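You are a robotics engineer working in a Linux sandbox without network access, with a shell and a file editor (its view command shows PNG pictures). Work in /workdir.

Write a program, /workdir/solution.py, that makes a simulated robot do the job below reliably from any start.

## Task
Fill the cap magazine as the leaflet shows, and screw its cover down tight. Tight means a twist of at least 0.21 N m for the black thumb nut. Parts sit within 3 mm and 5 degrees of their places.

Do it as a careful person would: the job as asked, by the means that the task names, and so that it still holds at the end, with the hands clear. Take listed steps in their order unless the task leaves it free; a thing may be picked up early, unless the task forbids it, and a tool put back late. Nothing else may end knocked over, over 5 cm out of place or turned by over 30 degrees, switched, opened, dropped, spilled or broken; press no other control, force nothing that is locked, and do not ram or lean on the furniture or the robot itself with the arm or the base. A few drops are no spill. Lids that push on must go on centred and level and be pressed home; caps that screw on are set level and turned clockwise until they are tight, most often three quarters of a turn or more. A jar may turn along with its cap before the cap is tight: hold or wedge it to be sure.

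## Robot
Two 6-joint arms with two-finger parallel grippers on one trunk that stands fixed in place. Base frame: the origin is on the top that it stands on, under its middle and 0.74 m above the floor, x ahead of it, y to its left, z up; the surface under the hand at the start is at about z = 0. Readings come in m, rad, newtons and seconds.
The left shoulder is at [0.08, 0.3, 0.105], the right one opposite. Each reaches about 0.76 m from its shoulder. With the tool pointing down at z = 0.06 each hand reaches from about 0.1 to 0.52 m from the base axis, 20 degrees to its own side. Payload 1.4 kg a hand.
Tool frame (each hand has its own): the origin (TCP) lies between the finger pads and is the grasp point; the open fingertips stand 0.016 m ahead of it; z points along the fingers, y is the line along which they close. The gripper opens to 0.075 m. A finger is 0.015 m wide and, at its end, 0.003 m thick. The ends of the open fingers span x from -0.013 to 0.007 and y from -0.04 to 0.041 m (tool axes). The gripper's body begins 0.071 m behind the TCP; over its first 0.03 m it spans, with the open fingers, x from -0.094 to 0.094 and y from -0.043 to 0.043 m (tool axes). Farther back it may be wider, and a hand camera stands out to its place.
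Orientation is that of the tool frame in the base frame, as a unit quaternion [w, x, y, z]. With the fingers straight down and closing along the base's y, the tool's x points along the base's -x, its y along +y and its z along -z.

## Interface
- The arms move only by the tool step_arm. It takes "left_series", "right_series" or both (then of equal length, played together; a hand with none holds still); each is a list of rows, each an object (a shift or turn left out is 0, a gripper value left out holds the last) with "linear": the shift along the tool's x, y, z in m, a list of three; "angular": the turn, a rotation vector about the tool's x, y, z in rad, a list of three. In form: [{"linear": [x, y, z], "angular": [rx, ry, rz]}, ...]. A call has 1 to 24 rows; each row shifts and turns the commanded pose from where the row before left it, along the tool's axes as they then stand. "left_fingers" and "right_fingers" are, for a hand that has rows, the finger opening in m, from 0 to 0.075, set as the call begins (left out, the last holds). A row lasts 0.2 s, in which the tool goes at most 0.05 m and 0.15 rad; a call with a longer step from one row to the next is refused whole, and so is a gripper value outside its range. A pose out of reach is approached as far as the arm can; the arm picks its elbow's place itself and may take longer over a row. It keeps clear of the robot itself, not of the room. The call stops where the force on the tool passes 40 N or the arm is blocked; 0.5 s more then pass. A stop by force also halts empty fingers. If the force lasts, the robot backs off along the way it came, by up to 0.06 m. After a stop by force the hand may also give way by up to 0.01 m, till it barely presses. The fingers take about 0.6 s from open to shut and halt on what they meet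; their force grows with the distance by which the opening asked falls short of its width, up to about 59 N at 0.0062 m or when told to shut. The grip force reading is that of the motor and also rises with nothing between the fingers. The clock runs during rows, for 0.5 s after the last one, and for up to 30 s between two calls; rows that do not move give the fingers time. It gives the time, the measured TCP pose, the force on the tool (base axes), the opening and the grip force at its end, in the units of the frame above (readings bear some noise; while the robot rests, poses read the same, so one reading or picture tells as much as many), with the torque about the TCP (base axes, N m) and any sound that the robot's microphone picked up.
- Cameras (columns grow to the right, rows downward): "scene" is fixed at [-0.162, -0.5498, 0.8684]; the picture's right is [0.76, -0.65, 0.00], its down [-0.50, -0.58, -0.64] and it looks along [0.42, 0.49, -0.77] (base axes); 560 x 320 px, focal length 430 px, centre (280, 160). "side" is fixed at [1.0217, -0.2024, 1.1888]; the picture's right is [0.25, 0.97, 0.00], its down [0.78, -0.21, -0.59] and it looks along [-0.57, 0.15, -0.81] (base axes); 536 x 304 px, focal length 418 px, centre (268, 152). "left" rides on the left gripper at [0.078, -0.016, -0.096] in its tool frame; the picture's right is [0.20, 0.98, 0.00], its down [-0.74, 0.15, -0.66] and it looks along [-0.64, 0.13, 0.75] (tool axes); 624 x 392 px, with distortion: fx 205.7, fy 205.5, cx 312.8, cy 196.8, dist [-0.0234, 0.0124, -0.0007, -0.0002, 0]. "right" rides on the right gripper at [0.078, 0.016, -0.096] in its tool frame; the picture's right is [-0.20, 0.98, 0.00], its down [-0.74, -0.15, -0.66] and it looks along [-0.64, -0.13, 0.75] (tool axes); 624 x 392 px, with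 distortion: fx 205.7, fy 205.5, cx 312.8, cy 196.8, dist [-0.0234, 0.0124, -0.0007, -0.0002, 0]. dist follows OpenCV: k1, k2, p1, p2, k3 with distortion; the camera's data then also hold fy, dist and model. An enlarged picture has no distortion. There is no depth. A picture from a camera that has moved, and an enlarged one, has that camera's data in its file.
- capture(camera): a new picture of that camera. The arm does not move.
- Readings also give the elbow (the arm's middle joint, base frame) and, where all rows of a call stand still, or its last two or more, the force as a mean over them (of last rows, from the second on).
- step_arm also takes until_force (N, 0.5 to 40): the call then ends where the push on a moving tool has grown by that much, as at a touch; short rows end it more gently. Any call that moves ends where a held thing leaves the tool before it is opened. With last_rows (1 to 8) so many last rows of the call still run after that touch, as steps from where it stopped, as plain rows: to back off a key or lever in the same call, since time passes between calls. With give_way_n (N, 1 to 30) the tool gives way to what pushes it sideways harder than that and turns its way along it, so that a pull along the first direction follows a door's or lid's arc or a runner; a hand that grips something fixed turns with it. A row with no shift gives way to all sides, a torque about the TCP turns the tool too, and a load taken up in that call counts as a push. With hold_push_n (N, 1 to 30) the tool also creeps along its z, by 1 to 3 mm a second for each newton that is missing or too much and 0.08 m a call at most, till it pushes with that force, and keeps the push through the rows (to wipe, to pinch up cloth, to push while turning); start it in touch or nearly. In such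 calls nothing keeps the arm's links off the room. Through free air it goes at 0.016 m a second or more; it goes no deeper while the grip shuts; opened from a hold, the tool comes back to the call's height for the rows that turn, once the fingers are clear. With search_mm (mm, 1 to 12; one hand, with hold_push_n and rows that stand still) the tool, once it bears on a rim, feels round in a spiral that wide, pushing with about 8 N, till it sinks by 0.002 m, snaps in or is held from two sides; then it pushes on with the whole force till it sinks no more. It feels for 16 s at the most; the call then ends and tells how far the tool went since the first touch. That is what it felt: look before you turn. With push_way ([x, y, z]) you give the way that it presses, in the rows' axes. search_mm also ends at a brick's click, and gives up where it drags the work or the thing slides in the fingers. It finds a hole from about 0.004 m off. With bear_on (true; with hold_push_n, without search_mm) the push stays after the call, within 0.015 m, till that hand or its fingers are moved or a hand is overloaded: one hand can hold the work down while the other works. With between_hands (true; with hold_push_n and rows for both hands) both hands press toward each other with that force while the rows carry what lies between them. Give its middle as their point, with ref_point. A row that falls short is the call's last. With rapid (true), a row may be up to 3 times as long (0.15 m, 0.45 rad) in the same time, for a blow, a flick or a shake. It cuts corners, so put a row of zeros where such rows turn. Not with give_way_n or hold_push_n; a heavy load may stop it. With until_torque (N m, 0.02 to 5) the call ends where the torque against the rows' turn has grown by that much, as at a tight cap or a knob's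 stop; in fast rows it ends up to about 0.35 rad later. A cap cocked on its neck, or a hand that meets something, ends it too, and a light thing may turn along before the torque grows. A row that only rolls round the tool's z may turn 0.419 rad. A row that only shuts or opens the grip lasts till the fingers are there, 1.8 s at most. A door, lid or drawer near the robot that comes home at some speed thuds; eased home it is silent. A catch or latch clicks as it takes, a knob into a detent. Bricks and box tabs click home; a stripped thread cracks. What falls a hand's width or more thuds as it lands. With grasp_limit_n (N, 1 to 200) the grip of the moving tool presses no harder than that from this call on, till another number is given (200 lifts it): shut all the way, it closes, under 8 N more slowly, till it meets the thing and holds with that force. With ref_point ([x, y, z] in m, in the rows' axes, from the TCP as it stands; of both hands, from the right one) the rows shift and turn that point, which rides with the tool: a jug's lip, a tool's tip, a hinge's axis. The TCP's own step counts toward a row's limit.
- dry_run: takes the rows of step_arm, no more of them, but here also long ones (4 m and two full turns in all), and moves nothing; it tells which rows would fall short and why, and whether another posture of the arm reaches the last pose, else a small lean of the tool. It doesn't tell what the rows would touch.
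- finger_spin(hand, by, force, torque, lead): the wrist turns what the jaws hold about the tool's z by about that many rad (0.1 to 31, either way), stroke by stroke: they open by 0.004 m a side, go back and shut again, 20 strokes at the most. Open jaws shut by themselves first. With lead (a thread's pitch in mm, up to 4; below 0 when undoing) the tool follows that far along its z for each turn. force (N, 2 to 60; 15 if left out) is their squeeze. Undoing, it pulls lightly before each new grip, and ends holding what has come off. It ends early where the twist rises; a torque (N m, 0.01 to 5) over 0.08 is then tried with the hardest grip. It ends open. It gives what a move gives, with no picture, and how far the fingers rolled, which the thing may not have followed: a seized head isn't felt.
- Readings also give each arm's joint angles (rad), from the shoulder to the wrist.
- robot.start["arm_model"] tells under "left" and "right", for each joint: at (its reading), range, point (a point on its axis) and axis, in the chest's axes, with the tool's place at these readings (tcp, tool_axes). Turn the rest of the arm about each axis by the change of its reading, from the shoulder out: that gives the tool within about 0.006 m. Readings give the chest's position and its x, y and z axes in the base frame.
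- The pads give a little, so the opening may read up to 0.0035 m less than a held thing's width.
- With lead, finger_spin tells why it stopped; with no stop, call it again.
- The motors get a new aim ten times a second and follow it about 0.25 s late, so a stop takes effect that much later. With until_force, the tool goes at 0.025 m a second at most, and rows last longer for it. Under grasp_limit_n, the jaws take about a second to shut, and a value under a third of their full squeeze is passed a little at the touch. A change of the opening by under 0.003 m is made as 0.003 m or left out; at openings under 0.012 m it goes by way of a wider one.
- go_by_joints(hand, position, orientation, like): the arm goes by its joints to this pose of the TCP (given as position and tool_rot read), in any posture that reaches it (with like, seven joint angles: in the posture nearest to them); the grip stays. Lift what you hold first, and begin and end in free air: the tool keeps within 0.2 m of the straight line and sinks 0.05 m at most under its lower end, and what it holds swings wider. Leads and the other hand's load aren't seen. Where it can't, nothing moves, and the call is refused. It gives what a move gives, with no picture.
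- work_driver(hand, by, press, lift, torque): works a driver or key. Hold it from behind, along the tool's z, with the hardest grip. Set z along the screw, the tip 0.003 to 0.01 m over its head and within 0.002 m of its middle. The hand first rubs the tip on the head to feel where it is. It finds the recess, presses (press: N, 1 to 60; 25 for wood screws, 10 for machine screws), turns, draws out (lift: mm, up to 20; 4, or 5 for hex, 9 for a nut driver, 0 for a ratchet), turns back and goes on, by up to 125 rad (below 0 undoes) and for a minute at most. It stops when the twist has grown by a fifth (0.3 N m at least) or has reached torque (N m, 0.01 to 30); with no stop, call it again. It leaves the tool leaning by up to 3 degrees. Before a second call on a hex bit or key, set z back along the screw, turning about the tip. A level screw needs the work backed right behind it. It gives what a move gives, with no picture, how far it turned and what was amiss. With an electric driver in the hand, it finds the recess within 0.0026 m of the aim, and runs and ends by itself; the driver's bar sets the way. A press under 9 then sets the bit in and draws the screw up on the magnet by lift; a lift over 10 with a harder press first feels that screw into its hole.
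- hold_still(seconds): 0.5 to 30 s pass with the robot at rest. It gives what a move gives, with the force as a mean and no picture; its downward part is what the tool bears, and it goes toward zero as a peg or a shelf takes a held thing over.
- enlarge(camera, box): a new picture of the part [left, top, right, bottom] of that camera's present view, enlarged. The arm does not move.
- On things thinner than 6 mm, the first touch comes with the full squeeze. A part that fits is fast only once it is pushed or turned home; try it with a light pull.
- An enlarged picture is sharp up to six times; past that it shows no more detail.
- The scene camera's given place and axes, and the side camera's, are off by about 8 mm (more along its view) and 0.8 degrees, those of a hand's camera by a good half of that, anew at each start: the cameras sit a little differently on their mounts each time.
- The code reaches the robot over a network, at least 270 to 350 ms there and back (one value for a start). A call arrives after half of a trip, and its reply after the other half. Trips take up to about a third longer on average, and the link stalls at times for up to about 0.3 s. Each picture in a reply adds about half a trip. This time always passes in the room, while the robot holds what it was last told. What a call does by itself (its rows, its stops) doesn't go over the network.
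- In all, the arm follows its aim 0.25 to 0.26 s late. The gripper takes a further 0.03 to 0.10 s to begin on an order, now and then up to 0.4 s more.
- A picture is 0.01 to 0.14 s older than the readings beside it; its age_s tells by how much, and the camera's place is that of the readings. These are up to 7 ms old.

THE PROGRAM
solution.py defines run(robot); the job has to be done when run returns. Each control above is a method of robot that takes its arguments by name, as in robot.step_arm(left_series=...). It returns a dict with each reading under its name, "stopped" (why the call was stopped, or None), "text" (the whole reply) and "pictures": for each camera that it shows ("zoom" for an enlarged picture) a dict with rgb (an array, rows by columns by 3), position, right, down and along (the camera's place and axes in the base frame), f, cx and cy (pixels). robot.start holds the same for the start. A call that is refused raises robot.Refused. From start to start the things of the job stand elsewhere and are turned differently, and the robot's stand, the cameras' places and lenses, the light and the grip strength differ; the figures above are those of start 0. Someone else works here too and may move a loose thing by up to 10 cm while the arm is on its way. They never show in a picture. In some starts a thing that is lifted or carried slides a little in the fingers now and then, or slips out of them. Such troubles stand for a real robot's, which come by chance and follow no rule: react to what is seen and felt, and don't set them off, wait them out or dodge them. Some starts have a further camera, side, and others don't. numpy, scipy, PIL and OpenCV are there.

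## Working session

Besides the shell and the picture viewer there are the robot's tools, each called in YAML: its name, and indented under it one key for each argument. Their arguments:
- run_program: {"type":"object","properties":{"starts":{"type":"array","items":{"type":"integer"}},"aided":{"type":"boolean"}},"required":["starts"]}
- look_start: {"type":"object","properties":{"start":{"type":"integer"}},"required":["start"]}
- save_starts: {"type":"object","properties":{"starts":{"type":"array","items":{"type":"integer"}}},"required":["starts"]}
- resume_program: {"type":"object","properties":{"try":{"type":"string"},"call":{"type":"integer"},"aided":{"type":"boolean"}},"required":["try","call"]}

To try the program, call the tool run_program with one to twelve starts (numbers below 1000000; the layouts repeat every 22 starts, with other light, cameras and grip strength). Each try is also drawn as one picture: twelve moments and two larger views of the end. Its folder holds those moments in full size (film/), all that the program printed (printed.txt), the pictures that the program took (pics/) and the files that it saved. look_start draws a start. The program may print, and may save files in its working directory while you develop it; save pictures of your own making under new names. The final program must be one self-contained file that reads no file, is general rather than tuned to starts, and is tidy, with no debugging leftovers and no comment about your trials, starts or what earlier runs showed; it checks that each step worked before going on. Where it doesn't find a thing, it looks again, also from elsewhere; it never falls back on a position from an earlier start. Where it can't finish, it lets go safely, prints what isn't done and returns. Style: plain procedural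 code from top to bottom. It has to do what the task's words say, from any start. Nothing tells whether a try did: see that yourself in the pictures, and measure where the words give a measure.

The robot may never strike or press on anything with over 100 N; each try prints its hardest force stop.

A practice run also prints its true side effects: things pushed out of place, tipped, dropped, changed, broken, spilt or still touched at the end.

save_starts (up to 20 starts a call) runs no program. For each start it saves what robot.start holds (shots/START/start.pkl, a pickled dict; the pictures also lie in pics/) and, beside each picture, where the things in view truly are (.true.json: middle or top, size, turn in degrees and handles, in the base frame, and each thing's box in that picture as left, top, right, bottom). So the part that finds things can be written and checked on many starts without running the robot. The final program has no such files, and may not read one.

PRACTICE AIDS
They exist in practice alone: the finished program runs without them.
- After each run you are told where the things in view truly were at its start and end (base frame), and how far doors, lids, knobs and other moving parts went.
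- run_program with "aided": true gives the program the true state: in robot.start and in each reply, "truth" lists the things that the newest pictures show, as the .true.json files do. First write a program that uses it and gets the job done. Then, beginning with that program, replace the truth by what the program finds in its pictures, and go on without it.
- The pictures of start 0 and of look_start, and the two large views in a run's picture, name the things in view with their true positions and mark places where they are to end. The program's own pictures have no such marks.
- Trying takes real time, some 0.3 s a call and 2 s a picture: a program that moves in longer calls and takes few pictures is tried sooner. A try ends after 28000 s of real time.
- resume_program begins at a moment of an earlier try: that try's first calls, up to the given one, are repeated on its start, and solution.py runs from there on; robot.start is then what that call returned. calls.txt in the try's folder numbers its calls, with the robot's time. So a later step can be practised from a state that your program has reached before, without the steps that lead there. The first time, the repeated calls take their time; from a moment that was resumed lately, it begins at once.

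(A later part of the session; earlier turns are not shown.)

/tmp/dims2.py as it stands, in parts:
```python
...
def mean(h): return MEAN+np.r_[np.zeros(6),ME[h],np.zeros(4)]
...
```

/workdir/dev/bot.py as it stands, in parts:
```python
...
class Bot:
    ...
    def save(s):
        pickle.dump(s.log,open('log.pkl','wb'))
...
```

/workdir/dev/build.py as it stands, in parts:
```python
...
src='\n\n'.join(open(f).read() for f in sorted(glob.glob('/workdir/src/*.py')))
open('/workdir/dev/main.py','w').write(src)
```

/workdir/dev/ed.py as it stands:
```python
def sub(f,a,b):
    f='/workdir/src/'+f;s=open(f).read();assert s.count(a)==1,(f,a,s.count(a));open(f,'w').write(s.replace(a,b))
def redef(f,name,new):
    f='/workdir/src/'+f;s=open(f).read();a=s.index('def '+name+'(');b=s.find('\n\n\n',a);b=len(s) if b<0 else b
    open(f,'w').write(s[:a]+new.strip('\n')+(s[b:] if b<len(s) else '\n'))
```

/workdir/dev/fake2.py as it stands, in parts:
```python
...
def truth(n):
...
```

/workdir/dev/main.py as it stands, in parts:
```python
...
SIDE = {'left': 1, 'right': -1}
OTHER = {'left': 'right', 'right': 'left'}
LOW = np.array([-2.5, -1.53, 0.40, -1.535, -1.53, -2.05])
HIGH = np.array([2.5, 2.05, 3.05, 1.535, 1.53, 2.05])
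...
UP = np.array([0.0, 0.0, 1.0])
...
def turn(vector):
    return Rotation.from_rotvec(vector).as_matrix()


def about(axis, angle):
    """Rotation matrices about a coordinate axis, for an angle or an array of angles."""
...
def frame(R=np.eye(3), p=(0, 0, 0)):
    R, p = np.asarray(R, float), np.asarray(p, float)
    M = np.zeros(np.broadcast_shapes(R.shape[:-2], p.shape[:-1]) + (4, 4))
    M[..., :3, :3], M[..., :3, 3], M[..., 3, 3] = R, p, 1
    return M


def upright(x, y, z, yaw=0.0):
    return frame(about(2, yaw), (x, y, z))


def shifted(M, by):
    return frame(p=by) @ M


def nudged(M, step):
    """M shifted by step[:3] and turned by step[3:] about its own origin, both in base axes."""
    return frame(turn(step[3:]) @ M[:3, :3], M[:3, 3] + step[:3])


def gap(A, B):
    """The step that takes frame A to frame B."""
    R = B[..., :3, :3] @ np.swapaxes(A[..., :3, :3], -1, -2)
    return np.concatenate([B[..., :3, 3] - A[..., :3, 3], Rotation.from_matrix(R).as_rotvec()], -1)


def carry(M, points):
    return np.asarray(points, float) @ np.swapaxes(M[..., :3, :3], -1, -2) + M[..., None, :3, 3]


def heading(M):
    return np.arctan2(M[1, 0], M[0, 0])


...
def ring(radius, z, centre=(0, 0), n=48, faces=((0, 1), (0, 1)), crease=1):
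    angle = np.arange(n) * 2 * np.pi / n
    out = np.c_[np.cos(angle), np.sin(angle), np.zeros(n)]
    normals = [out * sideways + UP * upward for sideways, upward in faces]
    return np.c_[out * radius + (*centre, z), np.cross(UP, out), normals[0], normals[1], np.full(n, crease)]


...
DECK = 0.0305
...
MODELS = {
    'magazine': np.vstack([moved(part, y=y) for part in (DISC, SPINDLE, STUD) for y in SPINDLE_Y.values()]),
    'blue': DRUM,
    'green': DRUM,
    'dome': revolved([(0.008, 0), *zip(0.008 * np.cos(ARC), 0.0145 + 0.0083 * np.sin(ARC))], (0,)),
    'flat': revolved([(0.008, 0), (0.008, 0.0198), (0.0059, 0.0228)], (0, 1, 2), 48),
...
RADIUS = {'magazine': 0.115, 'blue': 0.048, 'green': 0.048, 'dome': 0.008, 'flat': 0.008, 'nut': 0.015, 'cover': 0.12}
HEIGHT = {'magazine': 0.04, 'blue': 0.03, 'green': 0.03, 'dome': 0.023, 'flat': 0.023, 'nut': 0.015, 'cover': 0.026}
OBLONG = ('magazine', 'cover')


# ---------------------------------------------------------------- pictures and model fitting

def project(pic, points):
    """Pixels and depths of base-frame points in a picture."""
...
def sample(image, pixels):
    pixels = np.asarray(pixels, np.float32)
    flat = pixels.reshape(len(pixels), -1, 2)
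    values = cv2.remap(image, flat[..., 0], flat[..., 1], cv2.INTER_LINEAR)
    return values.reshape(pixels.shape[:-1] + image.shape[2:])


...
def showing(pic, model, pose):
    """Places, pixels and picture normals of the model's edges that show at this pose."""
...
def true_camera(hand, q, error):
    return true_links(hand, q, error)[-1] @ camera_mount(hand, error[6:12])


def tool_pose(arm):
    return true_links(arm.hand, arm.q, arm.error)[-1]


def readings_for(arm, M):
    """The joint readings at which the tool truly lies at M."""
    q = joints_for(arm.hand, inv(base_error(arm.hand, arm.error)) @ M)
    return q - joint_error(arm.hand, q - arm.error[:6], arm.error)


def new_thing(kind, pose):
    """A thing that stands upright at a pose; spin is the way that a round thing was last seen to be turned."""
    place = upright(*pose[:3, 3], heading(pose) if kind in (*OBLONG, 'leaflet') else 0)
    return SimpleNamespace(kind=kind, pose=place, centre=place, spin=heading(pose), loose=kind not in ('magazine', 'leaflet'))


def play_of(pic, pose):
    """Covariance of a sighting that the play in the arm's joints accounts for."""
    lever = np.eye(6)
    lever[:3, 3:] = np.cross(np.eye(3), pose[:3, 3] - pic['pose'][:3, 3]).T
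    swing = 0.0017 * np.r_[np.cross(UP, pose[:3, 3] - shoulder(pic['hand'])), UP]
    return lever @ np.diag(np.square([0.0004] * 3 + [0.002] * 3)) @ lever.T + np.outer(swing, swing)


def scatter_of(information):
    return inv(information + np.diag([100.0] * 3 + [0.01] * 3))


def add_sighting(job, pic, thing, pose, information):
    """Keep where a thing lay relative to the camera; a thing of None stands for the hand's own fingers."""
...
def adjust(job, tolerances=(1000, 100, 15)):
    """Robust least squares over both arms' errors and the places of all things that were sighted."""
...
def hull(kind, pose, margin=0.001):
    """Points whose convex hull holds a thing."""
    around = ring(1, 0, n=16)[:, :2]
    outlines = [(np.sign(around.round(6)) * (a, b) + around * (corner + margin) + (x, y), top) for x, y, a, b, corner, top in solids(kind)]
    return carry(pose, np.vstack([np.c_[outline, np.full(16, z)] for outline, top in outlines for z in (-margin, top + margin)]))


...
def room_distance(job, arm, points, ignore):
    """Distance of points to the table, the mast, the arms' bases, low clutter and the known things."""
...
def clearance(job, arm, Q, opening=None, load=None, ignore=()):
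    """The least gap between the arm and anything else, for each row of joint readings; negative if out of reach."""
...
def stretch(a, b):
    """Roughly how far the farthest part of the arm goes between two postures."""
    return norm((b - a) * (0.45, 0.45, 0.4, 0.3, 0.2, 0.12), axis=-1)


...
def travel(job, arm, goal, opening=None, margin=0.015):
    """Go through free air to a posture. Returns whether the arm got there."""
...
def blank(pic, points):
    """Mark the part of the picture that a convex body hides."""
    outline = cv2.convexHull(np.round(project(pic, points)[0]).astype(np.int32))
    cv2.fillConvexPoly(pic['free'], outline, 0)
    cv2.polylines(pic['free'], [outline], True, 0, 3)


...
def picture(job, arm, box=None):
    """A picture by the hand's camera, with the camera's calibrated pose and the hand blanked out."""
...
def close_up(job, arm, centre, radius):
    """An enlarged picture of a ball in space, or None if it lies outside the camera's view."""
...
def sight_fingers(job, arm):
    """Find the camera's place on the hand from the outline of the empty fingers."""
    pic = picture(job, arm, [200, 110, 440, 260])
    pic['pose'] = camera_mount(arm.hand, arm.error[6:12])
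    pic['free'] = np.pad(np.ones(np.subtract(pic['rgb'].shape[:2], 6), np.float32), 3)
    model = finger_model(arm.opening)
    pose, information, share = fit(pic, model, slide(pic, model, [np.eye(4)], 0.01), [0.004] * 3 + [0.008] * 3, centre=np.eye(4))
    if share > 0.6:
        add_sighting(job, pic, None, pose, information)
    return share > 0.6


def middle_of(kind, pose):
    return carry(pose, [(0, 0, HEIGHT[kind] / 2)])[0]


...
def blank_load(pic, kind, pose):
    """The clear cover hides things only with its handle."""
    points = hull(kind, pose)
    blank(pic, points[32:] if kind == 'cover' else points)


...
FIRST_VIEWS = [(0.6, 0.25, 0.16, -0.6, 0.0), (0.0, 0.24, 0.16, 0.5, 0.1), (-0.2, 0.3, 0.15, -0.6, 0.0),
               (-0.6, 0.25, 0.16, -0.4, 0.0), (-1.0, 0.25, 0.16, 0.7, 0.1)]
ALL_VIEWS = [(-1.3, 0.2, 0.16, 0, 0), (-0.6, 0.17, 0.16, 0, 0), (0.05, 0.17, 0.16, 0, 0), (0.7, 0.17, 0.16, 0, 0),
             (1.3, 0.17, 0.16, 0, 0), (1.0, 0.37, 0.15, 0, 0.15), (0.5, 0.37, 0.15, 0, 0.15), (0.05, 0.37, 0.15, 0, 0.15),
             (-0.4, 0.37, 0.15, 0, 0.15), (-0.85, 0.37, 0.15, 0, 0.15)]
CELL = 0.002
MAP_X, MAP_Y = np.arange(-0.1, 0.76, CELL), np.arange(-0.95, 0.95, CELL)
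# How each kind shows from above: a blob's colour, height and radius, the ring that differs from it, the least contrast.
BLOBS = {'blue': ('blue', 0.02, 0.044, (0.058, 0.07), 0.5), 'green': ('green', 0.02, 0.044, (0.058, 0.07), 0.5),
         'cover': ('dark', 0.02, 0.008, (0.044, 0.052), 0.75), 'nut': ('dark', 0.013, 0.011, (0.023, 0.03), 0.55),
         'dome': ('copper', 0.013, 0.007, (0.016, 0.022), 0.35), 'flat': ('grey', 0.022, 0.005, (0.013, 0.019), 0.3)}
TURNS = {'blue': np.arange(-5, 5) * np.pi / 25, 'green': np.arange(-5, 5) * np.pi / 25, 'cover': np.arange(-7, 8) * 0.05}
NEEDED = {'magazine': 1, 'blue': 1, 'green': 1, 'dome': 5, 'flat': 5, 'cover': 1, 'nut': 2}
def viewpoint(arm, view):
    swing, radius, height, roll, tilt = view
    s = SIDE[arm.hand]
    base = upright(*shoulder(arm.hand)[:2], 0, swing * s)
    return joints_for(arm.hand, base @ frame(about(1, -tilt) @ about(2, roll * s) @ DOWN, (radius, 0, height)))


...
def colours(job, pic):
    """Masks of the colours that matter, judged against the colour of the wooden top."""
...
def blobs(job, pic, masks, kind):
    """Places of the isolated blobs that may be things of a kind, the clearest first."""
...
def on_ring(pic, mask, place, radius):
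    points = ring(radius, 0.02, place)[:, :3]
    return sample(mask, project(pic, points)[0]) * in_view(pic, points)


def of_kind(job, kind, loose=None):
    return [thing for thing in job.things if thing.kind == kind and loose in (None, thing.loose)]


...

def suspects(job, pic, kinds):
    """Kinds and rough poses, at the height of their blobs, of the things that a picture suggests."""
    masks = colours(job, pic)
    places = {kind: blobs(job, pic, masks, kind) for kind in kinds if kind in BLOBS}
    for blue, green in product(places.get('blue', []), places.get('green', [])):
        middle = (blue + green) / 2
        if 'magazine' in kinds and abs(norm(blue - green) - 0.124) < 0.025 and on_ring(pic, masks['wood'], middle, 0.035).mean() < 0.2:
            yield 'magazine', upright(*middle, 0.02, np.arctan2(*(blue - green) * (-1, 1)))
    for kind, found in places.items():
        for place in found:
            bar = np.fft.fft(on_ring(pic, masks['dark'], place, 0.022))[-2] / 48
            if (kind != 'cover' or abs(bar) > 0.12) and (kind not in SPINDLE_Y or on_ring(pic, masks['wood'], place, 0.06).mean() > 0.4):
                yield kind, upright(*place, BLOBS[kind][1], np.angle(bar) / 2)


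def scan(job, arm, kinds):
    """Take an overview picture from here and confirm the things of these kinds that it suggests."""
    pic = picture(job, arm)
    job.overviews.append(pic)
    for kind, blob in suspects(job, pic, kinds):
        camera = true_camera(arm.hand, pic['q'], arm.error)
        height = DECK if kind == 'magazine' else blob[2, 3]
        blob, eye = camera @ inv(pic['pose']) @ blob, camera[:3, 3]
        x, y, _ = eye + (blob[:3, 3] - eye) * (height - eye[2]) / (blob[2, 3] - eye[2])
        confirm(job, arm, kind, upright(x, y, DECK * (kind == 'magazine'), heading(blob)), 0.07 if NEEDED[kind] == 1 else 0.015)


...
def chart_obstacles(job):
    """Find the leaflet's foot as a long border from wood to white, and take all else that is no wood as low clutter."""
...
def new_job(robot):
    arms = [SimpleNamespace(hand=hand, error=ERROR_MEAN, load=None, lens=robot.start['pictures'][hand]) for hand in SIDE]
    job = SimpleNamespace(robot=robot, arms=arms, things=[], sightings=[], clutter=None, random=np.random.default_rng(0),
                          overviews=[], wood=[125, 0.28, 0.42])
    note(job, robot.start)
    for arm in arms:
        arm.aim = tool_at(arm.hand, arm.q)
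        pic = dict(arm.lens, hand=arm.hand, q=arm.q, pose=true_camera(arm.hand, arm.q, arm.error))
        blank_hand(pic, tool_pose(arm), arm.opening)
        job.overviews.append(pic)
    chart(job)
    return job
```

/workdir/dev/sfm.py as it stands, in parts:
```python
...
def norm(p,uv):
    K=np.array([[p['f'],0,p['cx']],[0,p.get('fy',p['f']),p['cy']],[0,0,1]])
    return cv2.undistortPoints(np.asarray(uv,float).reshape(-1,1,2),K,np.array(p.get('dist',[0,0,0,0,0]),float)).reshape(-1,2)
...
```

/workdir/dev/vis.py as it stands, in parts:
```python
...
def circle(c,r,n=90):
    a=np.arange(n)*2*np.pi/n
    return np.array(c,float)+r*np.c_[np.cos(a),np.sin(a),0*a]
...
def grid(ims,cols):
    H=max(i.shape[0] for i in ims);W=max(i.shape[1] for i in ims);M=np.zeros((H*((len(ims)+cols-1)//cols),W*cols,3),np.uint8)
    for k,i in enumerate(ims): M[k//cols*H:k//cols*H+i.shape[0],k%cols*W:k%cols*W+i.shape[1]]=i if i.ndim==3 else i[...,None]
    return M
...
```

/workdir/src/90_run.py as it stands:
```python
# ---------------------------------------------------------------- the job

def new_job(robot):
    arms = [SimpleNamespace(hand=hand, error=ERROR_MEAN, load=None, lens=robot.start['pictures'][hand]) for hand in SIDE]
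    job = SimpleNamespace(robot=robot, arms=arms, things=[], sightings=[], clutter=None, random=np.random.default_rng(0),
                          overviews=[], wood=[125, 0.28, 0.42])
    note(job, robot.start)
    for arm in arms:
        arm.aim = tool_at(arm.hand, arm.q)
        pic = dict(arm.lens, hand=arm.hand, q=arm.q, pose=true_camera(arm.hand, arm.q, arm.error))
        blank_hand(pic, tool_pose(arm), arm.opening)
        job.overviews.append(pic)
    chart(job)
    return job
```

View /tmp/m.png

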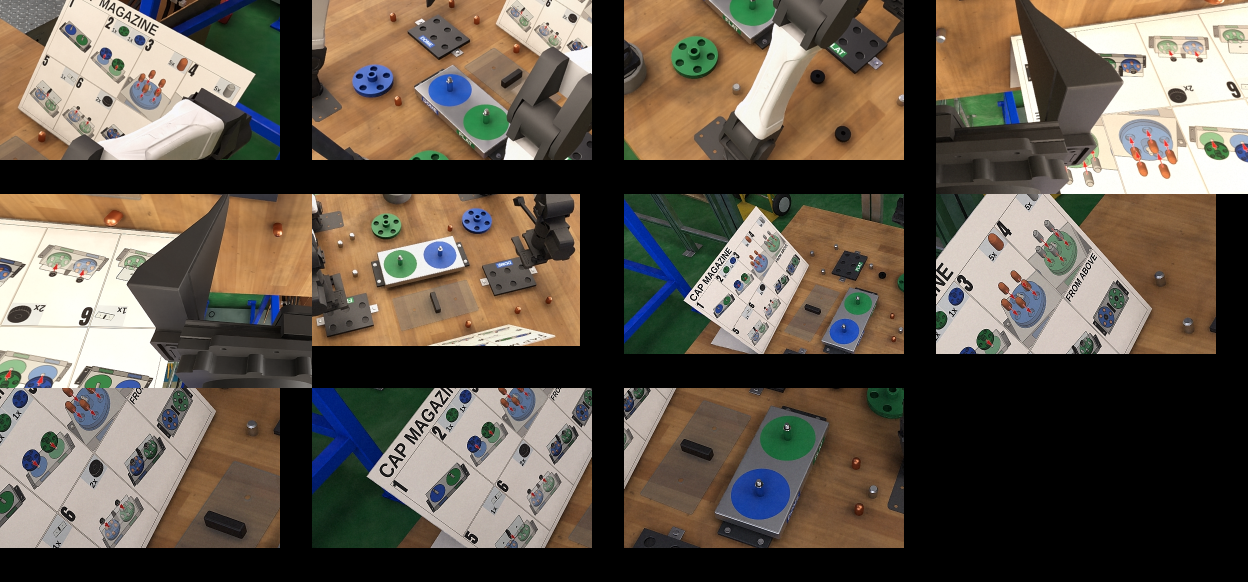

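```bash
cd /workdir && df -h /workdir | tail -1 && cat > /tmp/e.py <<'EOF'
import sys;sys.path.insert(0,'/workdir/dev')
from ed import *
redef('70_look.py','sight','''
def inspect(job, arm, kind, guess, reach, turns=(0.0,), least=0.55):
    """Look closely for a thing within reach of a guess. Returns the picture, the pose and its information, or None."""
    pic = close_up(job, arm, middle_of(kind, guess), 1.1 * max(RADIUS[kind], 0.013) + reach)
    if pic is None:
        return None
    if arm.load is not None:
        blank_load(pic, arm.load.kind, tool_pose(arm) @ arm.load.pose)
    for other in job.things:
        if other.kind in CAPS and kind not in SMALL and norm(other.pose[:2, 3] - guess[:2, 3]) < RADIUS[kind]:
            blank(pic, hull(other.kind, other.pose))
    pose, information, share = match(pic, kind, guess, reach, turns)
    return (pic, pose, information) if share >= least else None


def take_in(job, arm, thing, pic, pose, information):
    """Refine a thing's place and the calibration by a sighting. Returns the thing's pose as seen from here."""
    thing.spin = heading(pose)
    if thing.kind in OBLONG:
        pose = pose @ upright(0, 0, 0, np.pi * round((heading(thing.pose) - thing.spin) / np.pi))
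    add_sighting(job, pic, thing, pose, information)
    adjust(job)
    seen = true_camera(arm.hand, pic['q'], arm.error) @ inv(pic['pose']) @ pose
    level = thing.pose @ upright(0, 0, 0, 0 if thing.kind in OBLONG else heading(seen) - heading(thing.pose))
    play = play_of(pic, pose)
    return nudged(level, play @ np.linalg.solve(play + scatter_of(information), gap(level, seen)))


def spun(thing):
    return thing.pose @ upright(0, 0, 0, thing.spin - heading(thing.pose))
''')
sub('20_models.py',"OBLONG = ('magazine', 'cover')","OBLONG, CAPS, SMALL = ('magazine', 'cover'), ('dome', 'flat'), ('dome', 'flat', 'nut')")
sub('10_kin.py',"OTHER = {'left': 'right', 'right': 'left'}\n","")
redef('75_survey.py','confirm','''
def dropped_to(pose, eye, height):
    """A pose slid along the line of sight to a height."""
    return shifted(pose, (pose[:3, 3] - eye) * (height - pose[2, 3]) / (pose[2, 3] - eye[2]))


def colour_fits(job, pic, kind, pose):
    body = carry(pose, np.vstack([ring(0.6 * RADIUS[kind], share * HEIGHT[kind], n=12)[:, :3] for share in (0.4, 0.55, 0.7)]))
    return sample(colours(job, pic)[BLOBS[kind][0]], project(pic, body)[0]).mean()


def known_near(job, kind, place):
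    gate = 0.07 if NEEDED[kind] == 1 else 0.02
    return next((t for t in of_kind(job, kind) if norm(t.pose[:2, 3] - place[:2]) < gate), None)


def confirm(job, arm, kind, guess):
    """Check a suspected thing in an enlarged picture, and add it or refine the known one."""
    place, thing = guess[:3, 3], known_near(job, kind, guess[:3, 3])
    if thing is not None and sum(s.thing is thing and s.hand == arm.hand for s in job.sightings) > (1 if kind in SMALL else 3):
        return
    if thing is None and kind != 'magazine' and room_distance(job, arm, place[None] + 0.018 * UP, ())[0] < 0.003:
        return
    if thing is None and sum(k == kind and norm(p - place) < 0.015 for k, p in job.dismissed) > 1:
        return
    found = inspect(job, arm, kind, guess, 0.012, TURNS.get(kind, (0.0,)))
    if found is None or (kind in SMALL and colour_fits(job, found[0], kind, found[1]) < 0.35):
        job.dismissed.append((kind, place))
        return
    pose = dropped_to(found[1], found[0]['pose'][:3, 3], place[2])
    thing = known_near(job, kind, pose[:3, 3])
    if thing is None:
        thing = new_thing(kind, pose)
        job.things.append(thing)
    take_in(job, arm, thing, *found)
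''')
redef('75_survey.py','suspects','''
def suspects(job, pic, kinds):
    """Kinds and rough poses, at the height of their blobs, of the things that a picture suggests."""
    masks = colours(job, pic)
    places = {kind: blobs(job, pic, masks, kind) for kind in kinds if kind in BLOBS}
    for blue, green in product(places.get('blue', []), places.get('green', [])):
        middle = (blue + green) / 2
        if 'magazine' in kinds and abs(norm(blue - green) - 0.124) < 0.025 and on_ring(pic, masks['wood'], middle, 0.035).mean() < 0.2:
            yield 'magazine', upright(*middle, 0.02, np.arctan2(*(blue - green) * (-1, 1)))
    for kind, found in places.items():
        for place in found:
            bar = np.fft.fft(on_ring(pic, masks['dark'], place, 0.022))[-2] / 48
            on_wood = on_ring(pic, masks['wood'], place, RADIUS[kind] + 0.014).mean() > (0.55 if kind in SMALL else 0.4)
            if abs(bar) > 0.12 if kind == 'cover' else on_wood:
                yield kind, upright(*place, BLOBS[kind][1], np.angle(bar) / 2)
''')
redef('75_survey.py','scan','''
def scan(job, arm, kinds):
    """Take an overview picture from here and confirm the things of these kinds that it suggests."""
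    pic = picture(job, arm)
    job.overviews.append(pic)
    for kind, blob in suspects(job, pic, kinds):
        camera = true_camera(arm.hand, pic['q'], arm.error)
        blob = dropped_to(camera @ inv(pic['pose']) @ blob, camera[:3, 3], DECK if kind == 'magazine' else blob[2, 3])
        confirm(job, arm, kind, upright(*blob[:2, 3], DECK * (kind == 'magazine'), heading(blob)))
''')
open('/workdir/src/75_survey.py','a').write('''

def park(job, arm):
    """Swing the arm out of the other's way, as far as there is room."""
    for swing in (1.2, 0.8, 0.5, 0.25, 0.0):
        goal = viewpoint(arm, (swing, 0.19, 0.16, 0, 0))
        if stretch(arm.q, goal) < 0.03 or (clearance(job, arm, goal)[0] > 0.02 and travel(job, arm, goal)):
            return


def make_way(job, arm):
    park(job, next(other for other in job.arms if other is not arm))


def sweep(job, views, kinds):
    """Scan the table with each hand in turn."""
    for arm in job.arms:
        make_way(job, arm)
        for view in views:
            goal = viewpoint(arm, view)
            openings = FINGER_LOOKS[sum(s.thing is None and s.hand == arm.hand for s in job.sightings):]
            if clearance(job, arm, goal)[0] > 0.015 and travel(job, arm, goal, [*openings, 0.0][0]):
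                if openings:
                    sight_fingers(job, arm)
                scan(job, arm, kinds)
    chart_obstacles(job)


def survey(job):
    """Find everything; while something is lacking, look again from other places."""
    sweep(job, FIRST_VIEWS, ('magazine', 'blue', 'green', 'cover'))
    for attempt in range(3):
        job.dismissed = []
        sweep(job, ALL_VIEWS + attempt * job.random.uniform(-1, 1, (len(ALL_VIEWS), 5)) * (0.1, 0.02, 0, 0.5, 0.05), NEEDED)
        if all(len(of_kind(job, kind)) >= count for kind, count in NEEDED.items()):
            return
''')
sub('75_survey.py',"CELL = 0.002\n","FINGER_LOOKS = [0.07, 0.05, 0.035, 0.02, 0.03]\nCELL = 0.002\n")
sub('70_look.py',"        add_sighting(job, pic, None, pose, information)\n    return share > 0.6","        add_sighting(job, pic, None, pose, information)\n        adjust(job)")
sub('90_run.py',"overviews=[], ","overviews=[], dismissed=[], ")
EOF
python3 /tmp/e.py && python3 dev/build.py
cat > dev/wrap.py <<'EOF'
"""dev helpers: call counting, logging, checkpoints"""
import sys,os,pickle,time,re
sys.path.insert(0,'/workdir/dev')
os.environ.setdefault('OMP_NUM_THREADS','1')
import main
from main import *
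import vis
from fake2 import truth
cv2.setNumThreads(1)
np.set_printoptions(precision=3,suppress=True,linewidth=200)
START=int(re.findall(r'start(\d+)',os.getcwd())[-1]) if 'start' in os.getcwd() else 0
_out=[None]
def log(*a):
    if _out[0] is None: _out[0]=open('out.txt','w')
    print(f'[{Proxy.n} {Proxy.t:.0f}]',*a,file=_out[0],flush=True)
class Proxy:
    n=0;t=0;last=None
    def __init__(s,r): s.r=r;s.start=r.start;s.Refused=r.Refused
    def __getattr__(s,name):
        f=getattr(s.r,name)
        def g(**k):
            Proxy.n+=1
            r=f(**k);Proxy.t=r.get('t',Proxy.t)
            if r.get('stopped'): log('STOP',name,r['stopped'])
            for key in r:
                if 'sound' in key.lower() or 'heard' in key.lower(): log('SOUND',key,r[key])
            return r
        return g
def checkpoint(job,name):
    keep=job.robot,job.overviews,job.reply
    job.robot=None;job.overviews=[{k:v for k,v in p.items() if k!='edges'} for p in job.overviews] if name=='survey' else []
    job.reply={k:v for k,v in job.reply.items() if k!='pictures'}
    pickle.dump((job,Proxy.n),open(f'ck_{name}.pkl','wb'));job.robot,job.overviews,job.reply=keep
    log('CHECKPOINT',name,Proxy.n)
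def restore(robot,path):
    job,n=pickle.load(open(path,'rb'));job.robot=Proxy(robot);Proxy.n=n;return job
def mm(v): return np.round(np.asarray(v)*1e3,1)
def report(job):
    T=truth(START);offs=[]
    for t in job.things:
        c=[x for x in T if x[0]==t.kind and t.kind!='leaflet']
        if c: x=min(c,key=lambda x:norm(x[1][:2]-t.pose[:2,3]));offs.append((t,t.pose[:2,3]-x[1][:2]))
    m=np.median([o for _,o in offs],0)
    return f'common {mm(m)} '+'; '.join(f"{t.kind} {mm(norm(o-m)):.0f}/{sum(s.thing is t for s in job.sightings)}" for t,o in offs)+' | '+str({k:len(of_kind(job,k))-n for k,n in NEEDED.items() if len(of_kind(job,k))!=n})
def overlay(pic,kind,pose,col=(255,0,255)):
    im=pic['rgb'].copy()
    for u,v in showing(pic,MODELS[kind],pose)[1]: cv2.circle(im,(int(round(u)),int(round(v))),0,col,-1)
    return im
EOF
cat > solution.py <<'EOF'
import sys;sys.path.insert(0,'/workdir/dev')
from wrap import *
REC=[]
_match=main.match
def match(pic,kind,pose,reach,turns):
    r=_match(pic,kind,pose,reach,turns)
    cf=colour_fits(JOB[0],pic,kind,r[0]) if kind in SMALL else 0
    REC.append(dict(kind=kind,guess=pose,pose=r[0],share=r[2],cf=cf,n=Proxy.n,eye=pic['pose'][:3,3],npts=len(showing(pic,MODELS[kind],r[0])[0]),im=cv2.resize(overlay(pic,kind,r[0]),None,fx=.4,fy=.4,interpolation=cv2.INTER_AREA)))
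    return r
main.match=match
JOB=[]
def run(robot):
    t0=time.time();job=new_job(Proxy(robot));JOB.append(job)
    survey(job);checkpoint(job,'survey')
    pickle.dump(REC,open('rec.pkl','wb'))
    print(report(job),'zooms',len(REC),'real',round(time.time()-t0))
EOF
```

```text
/dev/vda        252G  2.2G   79G   3% /
```

run_program:
  starts: [0,3,8,10]

```text
start 0: the program ran to its end; ended at 211 s after 249 calls; force stops 0; side effects: none; picture: runs/011_start0/film.png
truly, at the start (base frame, m): blue drum middle [0.191, 0.221, 0.015], turned 70.0 degrees; domed weld cap middle [0.518, 0.323, 0.011], turned 180.0 degrees; domed weld cap middle [0.525, 0.225, 0.011], turned -154.0 degrees; domed weld cap middle [0.198, 0.128, 0.011], turned 166.0 degrees; domed weld cap middle [0.361, 0.38, 0.011], turned -142.0 degrees; domed weld cap middle [0.528, 0.076, 0.011], turned -11.0 degrees; green drum middle [0.135, -0.068, 0.015], turned -99.0 degrees; flat weld cap middle [0.286, -0.199, 0.011], turned 97.0 degrees; flat weld cap middle [0.377, -0.412, 0.011], turned -137.0 degrees; flat weld cap middle [0.524, -0.354, 0.011], turned 76.0 degrees; flat weld cap middle [0.149, -0.183, 0.011], turned -4.0 degrees; clear magazine cover middle [0.443, 0.005, 0.013], turned -89.0 degrees; black thumb nut middle [0.237, -0.383, 0.008], turned 175.0 degrees; black thumb nut middle [0.291, -0.269, 0.008], turned 102.0 degrees; leaflet middle [0.654, -0.025, 0.133], turned -90.0 degrees
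truly, at the end (base frame, m): blue drum middle [0.191, 0.221, 0.015], turned 70.0 degrees; domed weld cap middle [0.518, 0.323, 0.011], turned 180.0 degrees; domed weld cap middle [0.525, 0.225, 0.011], turned -154.0 degrees; domed weld cap middle [0.198, 0.128, 0.011], turned 166.0 degrees; domed weld cap middle [0.361, 0.38, 0.011], turned -142.0 degrees; domed weld cap middle [0.528, 0.076, 0.011], turned -11.0 degrees; green drum middle [0.135, -0.068, 0.015], turned -99.0 degrees; flat weld cap middle [0.286, -0.199, 0.011], turned 97.0 degrees; flat weld cap middle [0.377, -0.412, 0.011], turned -137.0 degrees; flat weld cap middle [0.524, -0.354, 0.011], turned 76.0 degrees; flat weld cap middle [0.168, -0.224, 0.011], turned -5.0 degrees; flat weld cap middle [0.149, -0.183, 0.011], turned -4.0 degrees; clear magazine cover middle [0.443, 0.005, 0.013], turned -89.0 degrees; black thumb nut middle [0.237, -0.383, 0.008], turned 175.0 degrees; black thumb nut middle [0.291, -0.269, 0.008], turned 102.0 degrees; leaflet middle [0.654, -0.025, 0.133], turned -90.0 degrees
common [12.3  5.1] green 4/8; blue 6/7; cover 7/6; dome 2/5; dome 5/5; dome 4/4; dome 7/3; dome 8/2; flat 48/3; flat 0/4; flat 2/4; nut 1/4; nut 2/3; flat 2/2; flat 3/2 | {} zooms 183 real 225

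start 3: the program ran to its end; ended at 193 s after 234 calls; force stops 0; side effects: none; picture: runs/011_start3/film.png
truly, at the start (base frame, m): blue drum middle [0.238, -0.026, 0.015], turned -143.0 degrees; domed weld cap middle [0.559, 0.03, 0.011], turned -52.0 degrees; domed weld cap middle [0.494, -0.028, 0.011], turned -66.0 degrees; domed weld cap middle [0.495, -0.145, 0.011], turned 8.0 degrees; domed weld cap middle [0.434, 0.076, 0.011], turned -165.0 degrees; domed weld cap middle [0.11, -0.149, 0.011], turned -157.0 degrees; green drum middle [0.13, -0.44, 0.015], turned 29.0 degrees; flat weld cap middle [0.095, -0.679, 0.011], turned 47.0 degrees; flat weld cap middle [0.326, -0.603, 0.011], turned 111.0 degrees; flat weld cap middle [0.144, -0.631, 0.011], turned -28.0 degrees; flat weld cap middle [0.429, -0.676, 0.011], turned -86.0 degrees; flat weld cap middle [0.257, -0.601, 0.011], turned -117.0 degrees; clear magazine cover middle [0.428, -0.321, 0.013], turned -91.0 degrees; black thumb nut middle [0.283, -0.487, 0.008], turned -14.0 degrees; black thumb nut middle [0.261, -0.725, 0.008], turned -27.0 degrees; leaflet middle [0.641, -0.249, 0.133], turned -96.0 degrees
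truly, at the end (base frame, m): blue drum middle [0.238, -0.026, 0.015], turned -143.0 degrees; domed weld cap middle [0.559, 0.03, 0.011], turned -52.0 degrees; domed weld cap middle [0.494, -0.028, 0.011], turned -66.0 degrees; domed weld cap middle [0.495, -0.145, 0.011], turned 8.0 degrees; domed weld cap middle [0.434, 0.076, 0.011], turned -165.0 degrees; domed weld cap middle [0.11, -0.149, 0.011], turned -157.0 degrees; green drum middle [0.13, -0.44, 0.015], turned 29.0 degrees; flat weld cap middle [0.095, -0.679, 0.011], turned 47.0 degrees; flat weld cap middle [0.326, -0.603, 0.011], turned 111.0 degrees; flat weld cap middle [0.144, -0.631, 0.011], turned -28.0 degrees; flat weld cap middle [0.429, -0.676, 0.011], turned -86.0 degrees; flat weld cap middle [0.257, -0.601, 0.011], turned -117.0 degrees; clear magazine cover middle [0.428, -0.321, 0.013], turned -91.0 degrees; black thumb nut middle [0.283, -0.487, 0.008], turned -14.0 degrees; black thumb nut middle [0.261, -0.725, 0.008], turned -27.0 degrees; leaflet middle [0.641, -0.249, 0.133], turned -96.0 degrees
common [-21.1  -7.7] blue 9/8; green 4/4; cover 1/5; dome 15/4; dome 15/6; dome 15/5; dome 8/4; dome 12/3; nut 1/2; flat 6/3; flat 4/2; flat 4/2; flat 8/2; nut 6/2; flat 8/3 | {} zooms 167 real 210

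start 8: the program ran to its end; ended at 196 s after 246 calls; force stops 0; side effects: none; picture: runs/011_start8/film.png
truly, at the start (base frame, m): blue drum middle [0.587, 0.386, 0.015], turned 114.0 degrees; domed weld cap middle [0.237, 0.277, 0.011], turned -99.0 degrees; domed weld cap middle [0.491, 0.257, 0.011], turned 12.0 degrees; domed weld cap middle [0.132, 0.197, 0.011], turned 42.0 degrees; domed weld cap middle [0.335, 0.456, 0.011], turned -148.0 degrees; domed weld cap middle [0.442, 0.233, 0.011], turned -117.0 degrees; green drum middle [0.177, -0.09, 0.015], turned -124.0 degrees; flat weld cap middle [0.293, -0.257, 0.011], turned 170.0 degrees; flat weld cap middle [0.536, -0.2, 0.011], turned 150.0 degrees; flat weld cap middle [0.061, -0.095, 0.011], turned -90.0 degrees; flat weld cap middle [0.318, -0.121, 0.011], turned 107.0 degrees; flat weld cap middle [0.287, -0.217, 0.011], turned 41.0 degrees; clear magazine cover middle [0.473, 0.075, 0.013], turned -91.0 degrees; black thumb nut middle [0.2, 0.03, 0.008], turned 47.0 degrees; black thumb nut middle [0.506, -0.103, 0.008], turned -22.0 degrees; leaflet middle [0.647, 0.075, 0.133], turned -92.0 degrees
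truly, at the end (base frame, m): blue drum middle [0.587, 0.386, 0.015], turned 114.0 degrees; domed weld cap middle [0.237, 0.277, 0.011], turned -99.0 degrees; domed weld cap middle [0.491, 0.257, 0.011], turned 12.0 degrees; domed weld cap middle [0.132, 0.197, 0.011], turned 42.0 degrees; domed weld cap middle [0.335, 0.456, 0.011], turned -148.0 degrees; domed weld cap middle [0.442, 0.233, 0.011], turned -117.0 degrees; green drum middle [0.177, -0.09, 0.015], turned -124.0 degrees; flat weld cap middle [0.293, -0.257, 0.011], turned 170.0 degrees; flat weld cap middle [0.536, -0.2, 0.011], turned 150.0 degrees; flat weld cap middle [0.061, -0.095, 0.011], turned -90.0 degrees; flat weld cap middle [0.318, -0.121, 0.011], turned 107.0 degrees; flat weld cap middle [0.287, -0.217, 0.011], turned 41.0 degrees; clear magazine cover middle [0.473, 0.075, 0.013], turned -91.0 degrees; black thumb nut middle [0.2, 0.03, 0.008], turned 47.0 degrees; black thumb nut middle [0.506, -0.103, 0.008], turned -22.0 degrees; leaflet middle [0.647, 0.075, 0.133], turned -92.0 degrees
truly, parts that move: gate bolt slides from 0 (shut) to 50 (open) mm: 0 at the start, 0 to 0 on the way, 0 at the end
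common [3.4 2.5] blue 7/4; cover 10/4; green 4/8; dome 4/4; dome 2/5; dome 5/7; dome 4/3; flat 6/3; nut 1/4; nut 4/3; dome 7/2; flat 2/4; flat 4/4; flat 2/5; flat 2/5 | {} zooms 182 real 214

start 10: the program ran to its end; ended at 341 s after 383 calls; force stops 0; side effects: none; picture: runs/011_start10/film.png
truly, at the start (base frame, m): blue drum middle [0.012, 0.128, 0.015], turned -131.0 degrees; domed weld cap middle [0.53, 0.331, 0.011], turned 89.0 degrees; domed weld cap middle [0.454, 0.286, 0.011], turned -45.0 degrees; domed weld cap middle [0.54, 0.287, 0.011], turned 10.0 degrees; domed weld cap middle [0.426, 0.227, 0.011], turned -121.0 degrees; domed weld cap middle [0.144, 0.102, 0.011], turned 128.0 degrees; green drum middle [0.195, -0.217, 0.015], turned 168.0 degrees; flat weld cap middle [-0.001, -0.181, 0.011], turned -108.0 degrees; flat weld cap middle [0.101, -0.002, 0.011], turned 91.0 degrees; flat weld cap middle [0.276, -0.341, 0.011], turned 32.0 degrees; flat weld cap middle [0.21, -0.31, 0.011], turned -16.0 degrees; flat weld cap middle [0.45, -0.288, 0.011], turned -22.0 degrees; clear magazine cover middle [0.376, 0.058, 0.013], turned -91.0 degrees; black thumb nut middle [0.484, -0.243, 0.008], turned 168.0 degrees; black thumb nut middle [0.153, -0.097, 0.008], turned 86.0 degrees; leaflet middle [0.573, 0.026, 0.133], turned -93.0 degrees
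truly, at the end (base frame, m): blue drum middle [0.012, 0.128, 0.015], turned -131.0 degrees; domed weld cap middle [0.53, 0.331, 0.011], turned 89.0 degrees; domed weld cap middle [0.454, 0.286, 0.011], turned -45.0 degrees; domed weld cap middle [0.54, 0.287, 0.011], turned 10.0 degrees; domed weld cap middle [0.426, 0.227, 0.011], turned -121.0 degrees; domed weld cap middle [0.144, 0.102, 0.011], turned 128.0 degrees; green drum middle [0.195, -0.217, 0.015], turned 168.0 degrees; flat weld cap middle [-0.001, -0.181, 0.011], turned -108.0 degrees; flat weld cap middle [0.101, -0.002, 0.011], turned 91.0 degrees; flat weld cap middle [0.276, -0.341, 0.011], turned 32.0 degrees; flat weld cap middle [0.21, -0.31, 0.011], turned -16.0 degrees; flat weld cap middle [0.45, -0.288, 0.011], turned -22.0 degrees; clear magazine cover middle [0.376, 0.058, 0.013], turned -91.0 degrees; black thumb nut middle [0.484, -0.243, 0.008], turned 168.0 degrees; black thumb nut middle [0.153, -0.097, 0.008], turned 86.0 degrees; leaflet middle [0.573, 0.026, 0.133], turned -93.0 degrees
common [-3.6 -4.4] cover 1/6; green 3/8; blue 4/4; dome 6/6; dome 3/4; flat 2/4; flat 5/2; dome 6/5; dome 6/6; dome 6/4; flat 5/4; nut 5/4; flat 5/6; flat 5/5; nut 2/3 | {} zooms 281 real 331
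```

```bash
cd /workdir && export OMP_NUM_THREADS=1 && cat > /tmp/a.py <<'EOF'
import sys;sys.path.insert(0,'/workdir/dev')
from wrap import *
bad=[]
for s in (0,3,8,10):
    R=pickle.load(open(f'runs/011_start{s}/rec.pkl','rb'));job,n=pickle.load(open(f'runs/011_start{s}/ck_survey.pkl','rb'))
    T=truth(s);A=[];B=[]
    for t in job.things:
        c=[x for x in T if x[0]==t.kind and t.kind!='leaflet']
        if c:
            x=min(c,key=lambda x:norm(x[1][:2]-t.pose[:2,3]))
            if norm(x[1][:2]-t.pose[:2,3])<.04:A.append(t.pose[:2,3]);B.append(x[1][:2])
    A=np.array(A)@[1,1j];B=np.array(B)@[1,1j];a=A-A.mean();b=B-B.mean();k=np.vdot(a,b)/np.vdot(a,a)
    print(s,'scale',abs(k).round(4),'rot',np.angle(k).round(4),'res',mm(abs(a*k/abs(k)-b)))
    for kind in MODELS:
        tr=[];fa=[]
        for r in R:
            if r['kind']!=kind: continue
            d=min([norm(t.pose[:2,3]-r['guess'][:2,3]) for t in of_kind(job,kind)]+[1])
            (tr if d<(.025 if kind in SMALL else .05) else fa).append(r)
        print('  ',kind,'true',len(tr),np.percentile([r['share'] for r in tr],[0,10,50]).round(2),'cf',np.percentile([r['cf'] for r in tr],[0,10,50]).round(2),'false',len(fa),sorted([(round(r['share'],2).item(),round(float(r['cf']),2)) for r in fa])[-3:])
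        bad+=[r for r in tr if r['share']<.6][:2]+sorted(fa,key=lambda r:-r['share'])[:1]
    for a in job.arms: print('  ',a.hand,a.error)
ims=[]
for r in bad:
    im=cv2.resize(r['im'],(200,150));cv2.putText(im,f"{r['kind']} {r['share']:.2f} {r['cf']:.2f}",(2,12),0,.45,(255,255,0),1);ims.append(im)
vis.save(vis.grid(ims[:48],8))
EOF
timeout 200 python3 /tmp/a.py
```

```text
0 scale 0.9953 rot -0.0108 res [1.8 1.6 3.6 3.1 1.9 0.6 3.  3.7 0.7 1.6 0.8 0.6 1.8 1.4]
   magazine true 10 [0.35 0.52 0.88] cf [0. 0. 0.] false 0 []
   blue true 7 [0.84 0.84 0.9 ] cf [0. 0. 0.] false 0 []
   green true 8 [0.8  0.82 0.85] cf [0. 0. 0.] false 0 []
   dome true 18 [0.59 0.9  0.98] cf [0.64 0.71 0.81] false 1 [(0.98, 0.92)]
   flat true 15 [0.67 0.78 0.88] cf [0.43 0.55 0.77] false 66 [(0.44, 0.69), (0.47, 0.92), (0.5, 0.57)]
   nut true 7 [0.58 0.59 0.62] cf [0.88 0.93 1.  ] false 12 [(0.28, 0.53), (0.28, 0.75), (0.3, 0.49)]
   cover true 6 [0.76 0.78 0.82] cf [0. 0. 0.] false 33 [(0.48, 0.0), (0.49, 0.0), (0.5, 0.0)]
   left [-0.001 -0.002 -0.009 -0.027  0.045 -0.011  0.007 -0.    -0.002  0.003  0.001 -0.002  0.001  0.002  0.006  0.01  -0.001  0.     0.     0.001 -0.007]
   right [ 0.005  0.01  -0.006 -0.055  0.051  0.073 -0.003  0.003 -0.    -0.002 -0.008 -0.002  0.     0.001  0.004  0.01   0.001 -0.     0.002 -0.002 -0.011]
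3 scale 0.992 rot 0.0238 res [3.3 0.9 3.5 4.5 4.5 5.1 0.9 4.2 1.3 7.2 4.3 3.  3.2 2.  1.4]
   magazine true 4 [0.82 0.83 0.84] cf [0. 0. 0.] false 0 []
   blue true 8 [0.77 0.8  0.84] cf [0. 0. 0.] false 0 []
   green true 4 [0.73 0.74 0.76] cf [0. 0. 0.] false 0 []
   dome true 22 [0.81 0.85 0.95] cf [0.66 0.67 0.75] false 0 []
   flat true 11 [0.36 0.82 0.92] cf [0.7  0.72 0.87] false 73 [(0.41, 0.91), (0.9, 0.83), (0.93, 0.71)]
   nut true 5 [0.53 0.54 0.59] cf [0.93 0.95 1.  ] false 17 [(0.25, 0.95), (0.29, 1.0), (0.31, 0.58)]
   cover true 5 [0.61 0.67 0.78] cf [0. 0. 0.] false 18 [(0.43, 0.0), (0.43, 0.0), (0.45, 0.0)]
   left [-0.001  0.007  0.012  0.014 -0.026  0.025  0.004  0.002 -0.005 -0.002 -0.002  0.     0.001  0.002  0.006  0.01  -0.001  0.003  0.003  0.003 -0.021]
   right [-0.013 -0.     0.018  0.044 -0.01  -0.04  -0.005  0.008 -0.     0.009 -0.001 -0.005  0.001  0.003  0.009  0.01   0.001 -0.003  0.005  0.004 -0.01 ]
8 scale 0.9947 rot -0.0123 res [1.4 8.2 1.8 1.5 2.8 6.5 0.7 2.7 2.3 2.6 4.3 1.9 2.3 0.6 1.8]
   magazine true 8 [0.53 0.75 0.86] cf [0. 0. 0.] false 0 []
   blue true 4 [0.84 0.84 0.86] cf [0. 0. 0.] false 0 []
   green true 10 [0.27 0.29 0.74] cf [0. 0. 0.] false 0 []
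   dome true 22 [0.3  0.79 0.97] cf [0.69 0.75 0.86] false 0 []
   flat true 18 [0.82 0.84 0.89] cf [0.58 0.62 0.82] false 67 [(0.9, 0.9), (0.92, 0.93), (0.97, 0.88)]
   nut true 7 [0.57 0.6  0.7 ] cf [0.87 0.91 0.97] false 15 [(0.29, 1.0), (0.33, 0.78), (0.35, 0.89)]
   cover true 4 [0.7  0.7  0.74] cf [0. 0. 0.] false 27 [(0.41, 0.0), (0.42, 0.0), (0.45, 0.0)]
   left [ 0.016 -0.002 -0.002  0.01  -0.012  0.029  0.007 -0.002 -0.003  0.001 -0.    -0.002  0.001  0.002  0.003  0.01   0.002  0.001  0.     0.004 -0.012]
   right [ 0.032 -0.006  0.001 -0.05  -0.064 -0.05   0.005  0.003 -0.006 -0.006 -0.005 -0.002  0.001  0.002  0.005  0.01  -0.002 -0.001  0.002  0.003 -0.011]
10 scale 0.9951 rot 0.0138 res [1.2 1.6 1.2 3.  0.6 1.  0.8 3.2 1.9 3.4 1.4 0.9 1.8 1.1 2.7]
   magazine true 8 [0.85 0.86 0.89] cf [0. 0. 0.] false 0 []
   blue true 4 [0.63 0.63 0.68] cf [0. 0. 0.] false 0 []
   green true 9 [0.14 0.65 0.82] cf [0. 0. 0.] false 1 [(0.15, 0.0)]
   dome true 20 [0.71 0.83 0.99] cf [0.78 0.83 0.91] false 5 [(0.91, 0.96), (0.93, 0.97), (0.94, 0.97)]
   flat true 16 [0.75 0.83 0.92] cf [0.37 0.5  0.73] false 139 [(0.94, 0.93), (0.94, 0.97), (0.96, 0.9)]
   nut true 10 [0.48 0.49 0.6 ] cf [0.85 0.91 0.97] false 24 [(0.24, 0.68), (0.25, 1.0), (0.38, 0.83)]
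   cover true 6 [0.67 0.68 0.77] cf [0. 0. 0.] false 39 [(0.45, 0.0), (0.46, 0.0), (0.48, 0.0)]
   left [-0.012 -0.    -0.004 -0.008  0.003  0.004 -0.    -0.     0.002 -0.005 -0.004  0.005  0.001  0.001  0.     0.01  -0.002 -0.002 -0.002  0.002 -0.017]
   right [-0.004 -0.007  0.023  0.007 -0.037  0.043 -0.    -0.     0.001 -0.006 -0.002  0.007  0.001  0.003  0.006  0.01   0.002  0.002  0.006  0.001 -0.007]
```

View /tmp/m.png

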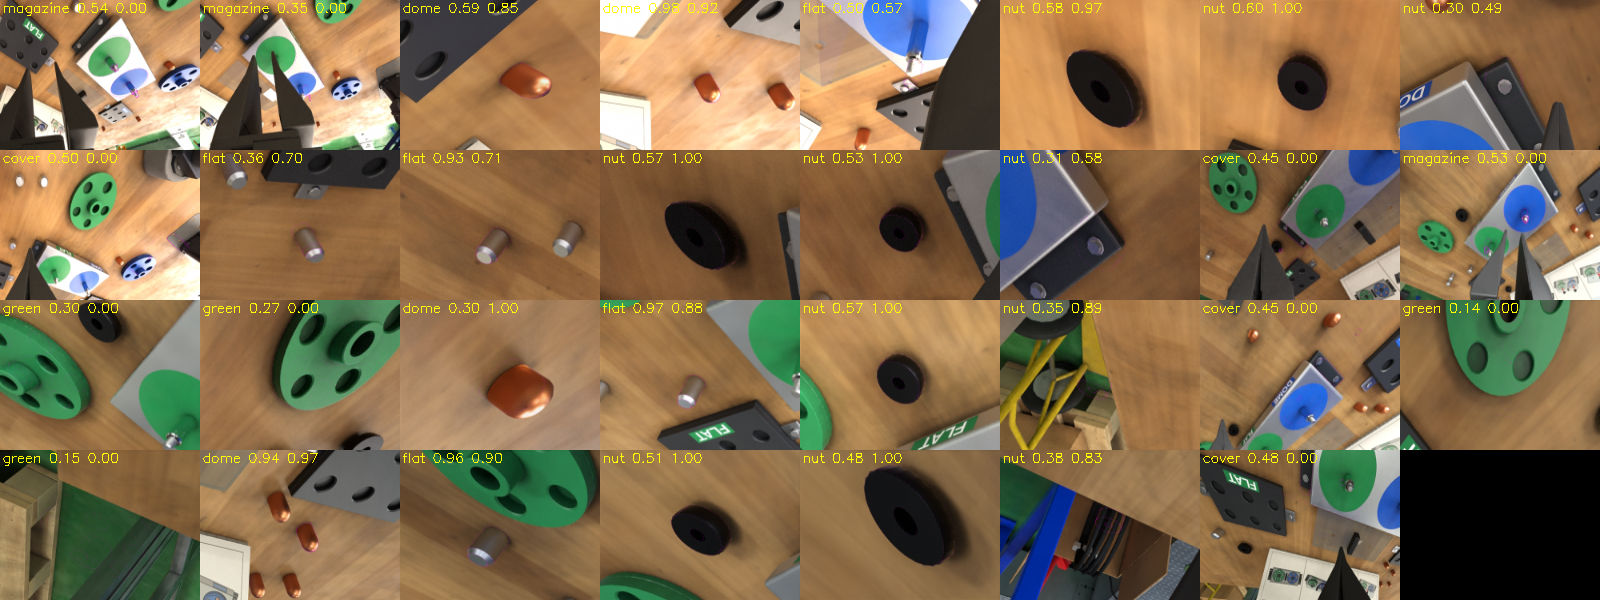

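```bash
cd /workdir && grep CHECK runs/011_start*/out.txt && tail -3 runs/011_start0/calls.txt | cut -c1-200 && cat > solution.py <<'EOF'
import sys;sys.path.insert(0,'/workdir/dev')
from wrap import *
def run(robot):
    job=restore(robot,f'/workdir/runs/011_start{START}/ck_survey.pkl')
    arm=job.arms[1];ims=[]
    leaf=of_kind(job,'leaflet')[0].pose
    P=carry(leaf,[(0.035,-0.155,0.07)])[0]
    make_way(job,arm)
    for tilt in (1.2,1.0,.8):
        M=frame(about(2,0.3)@about(1,-tilt)@DOWN,P+(-0.13,-0.04,0.10))
        q=readings_for(arm,M);c=clearance(job,arm,q)[0];log(tilt,q,c)
        if c>.02 and travel(job,arm,q,0.075):
            ims.append(picture(job,arm)['rgb']);p=close_up(job,arm,P,0.06)
            if p: ims.append(p['rgb'])
            break
    nut=of_kind(job,'nut')[0]
    for yaw,tilt,h in((0,0,.045),(0,.5,.03)):
        M=frame(about(2,yaw)@about(1,-tilt)@DOWN,nut.pose[:3,3]+(0.0,0,h+.02))
        if travel(job,arm,readings_for(arm,M),0.075):
            f=inspect(job,arm,'nut',nut.pose,0.006,least=0)
            ims.append(np.clip((overlay(f[0],'nut',f[1])/255.)**.5*255,0,255).astype(np.uint8));log(f[1][:3,3],nut.pose[:3,3])
    vis.save(vis.grid(ims,2))
EOF
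```

```text
runs/011_start0/out.txt:[249 207] CHECKPOINT survey 249
runs/011_start10/out.txt:[383 336] CHECKPOINT survey 383
runs/011_start3/out.txt:[234 190] CHECKPOINT survey 234
runs/011_start8/out.txt:[246 189] CHECKPOINT survey 246
247 209.9 s enlarge
248 210.6 s enlarge
249 211.2 s enlarge
```

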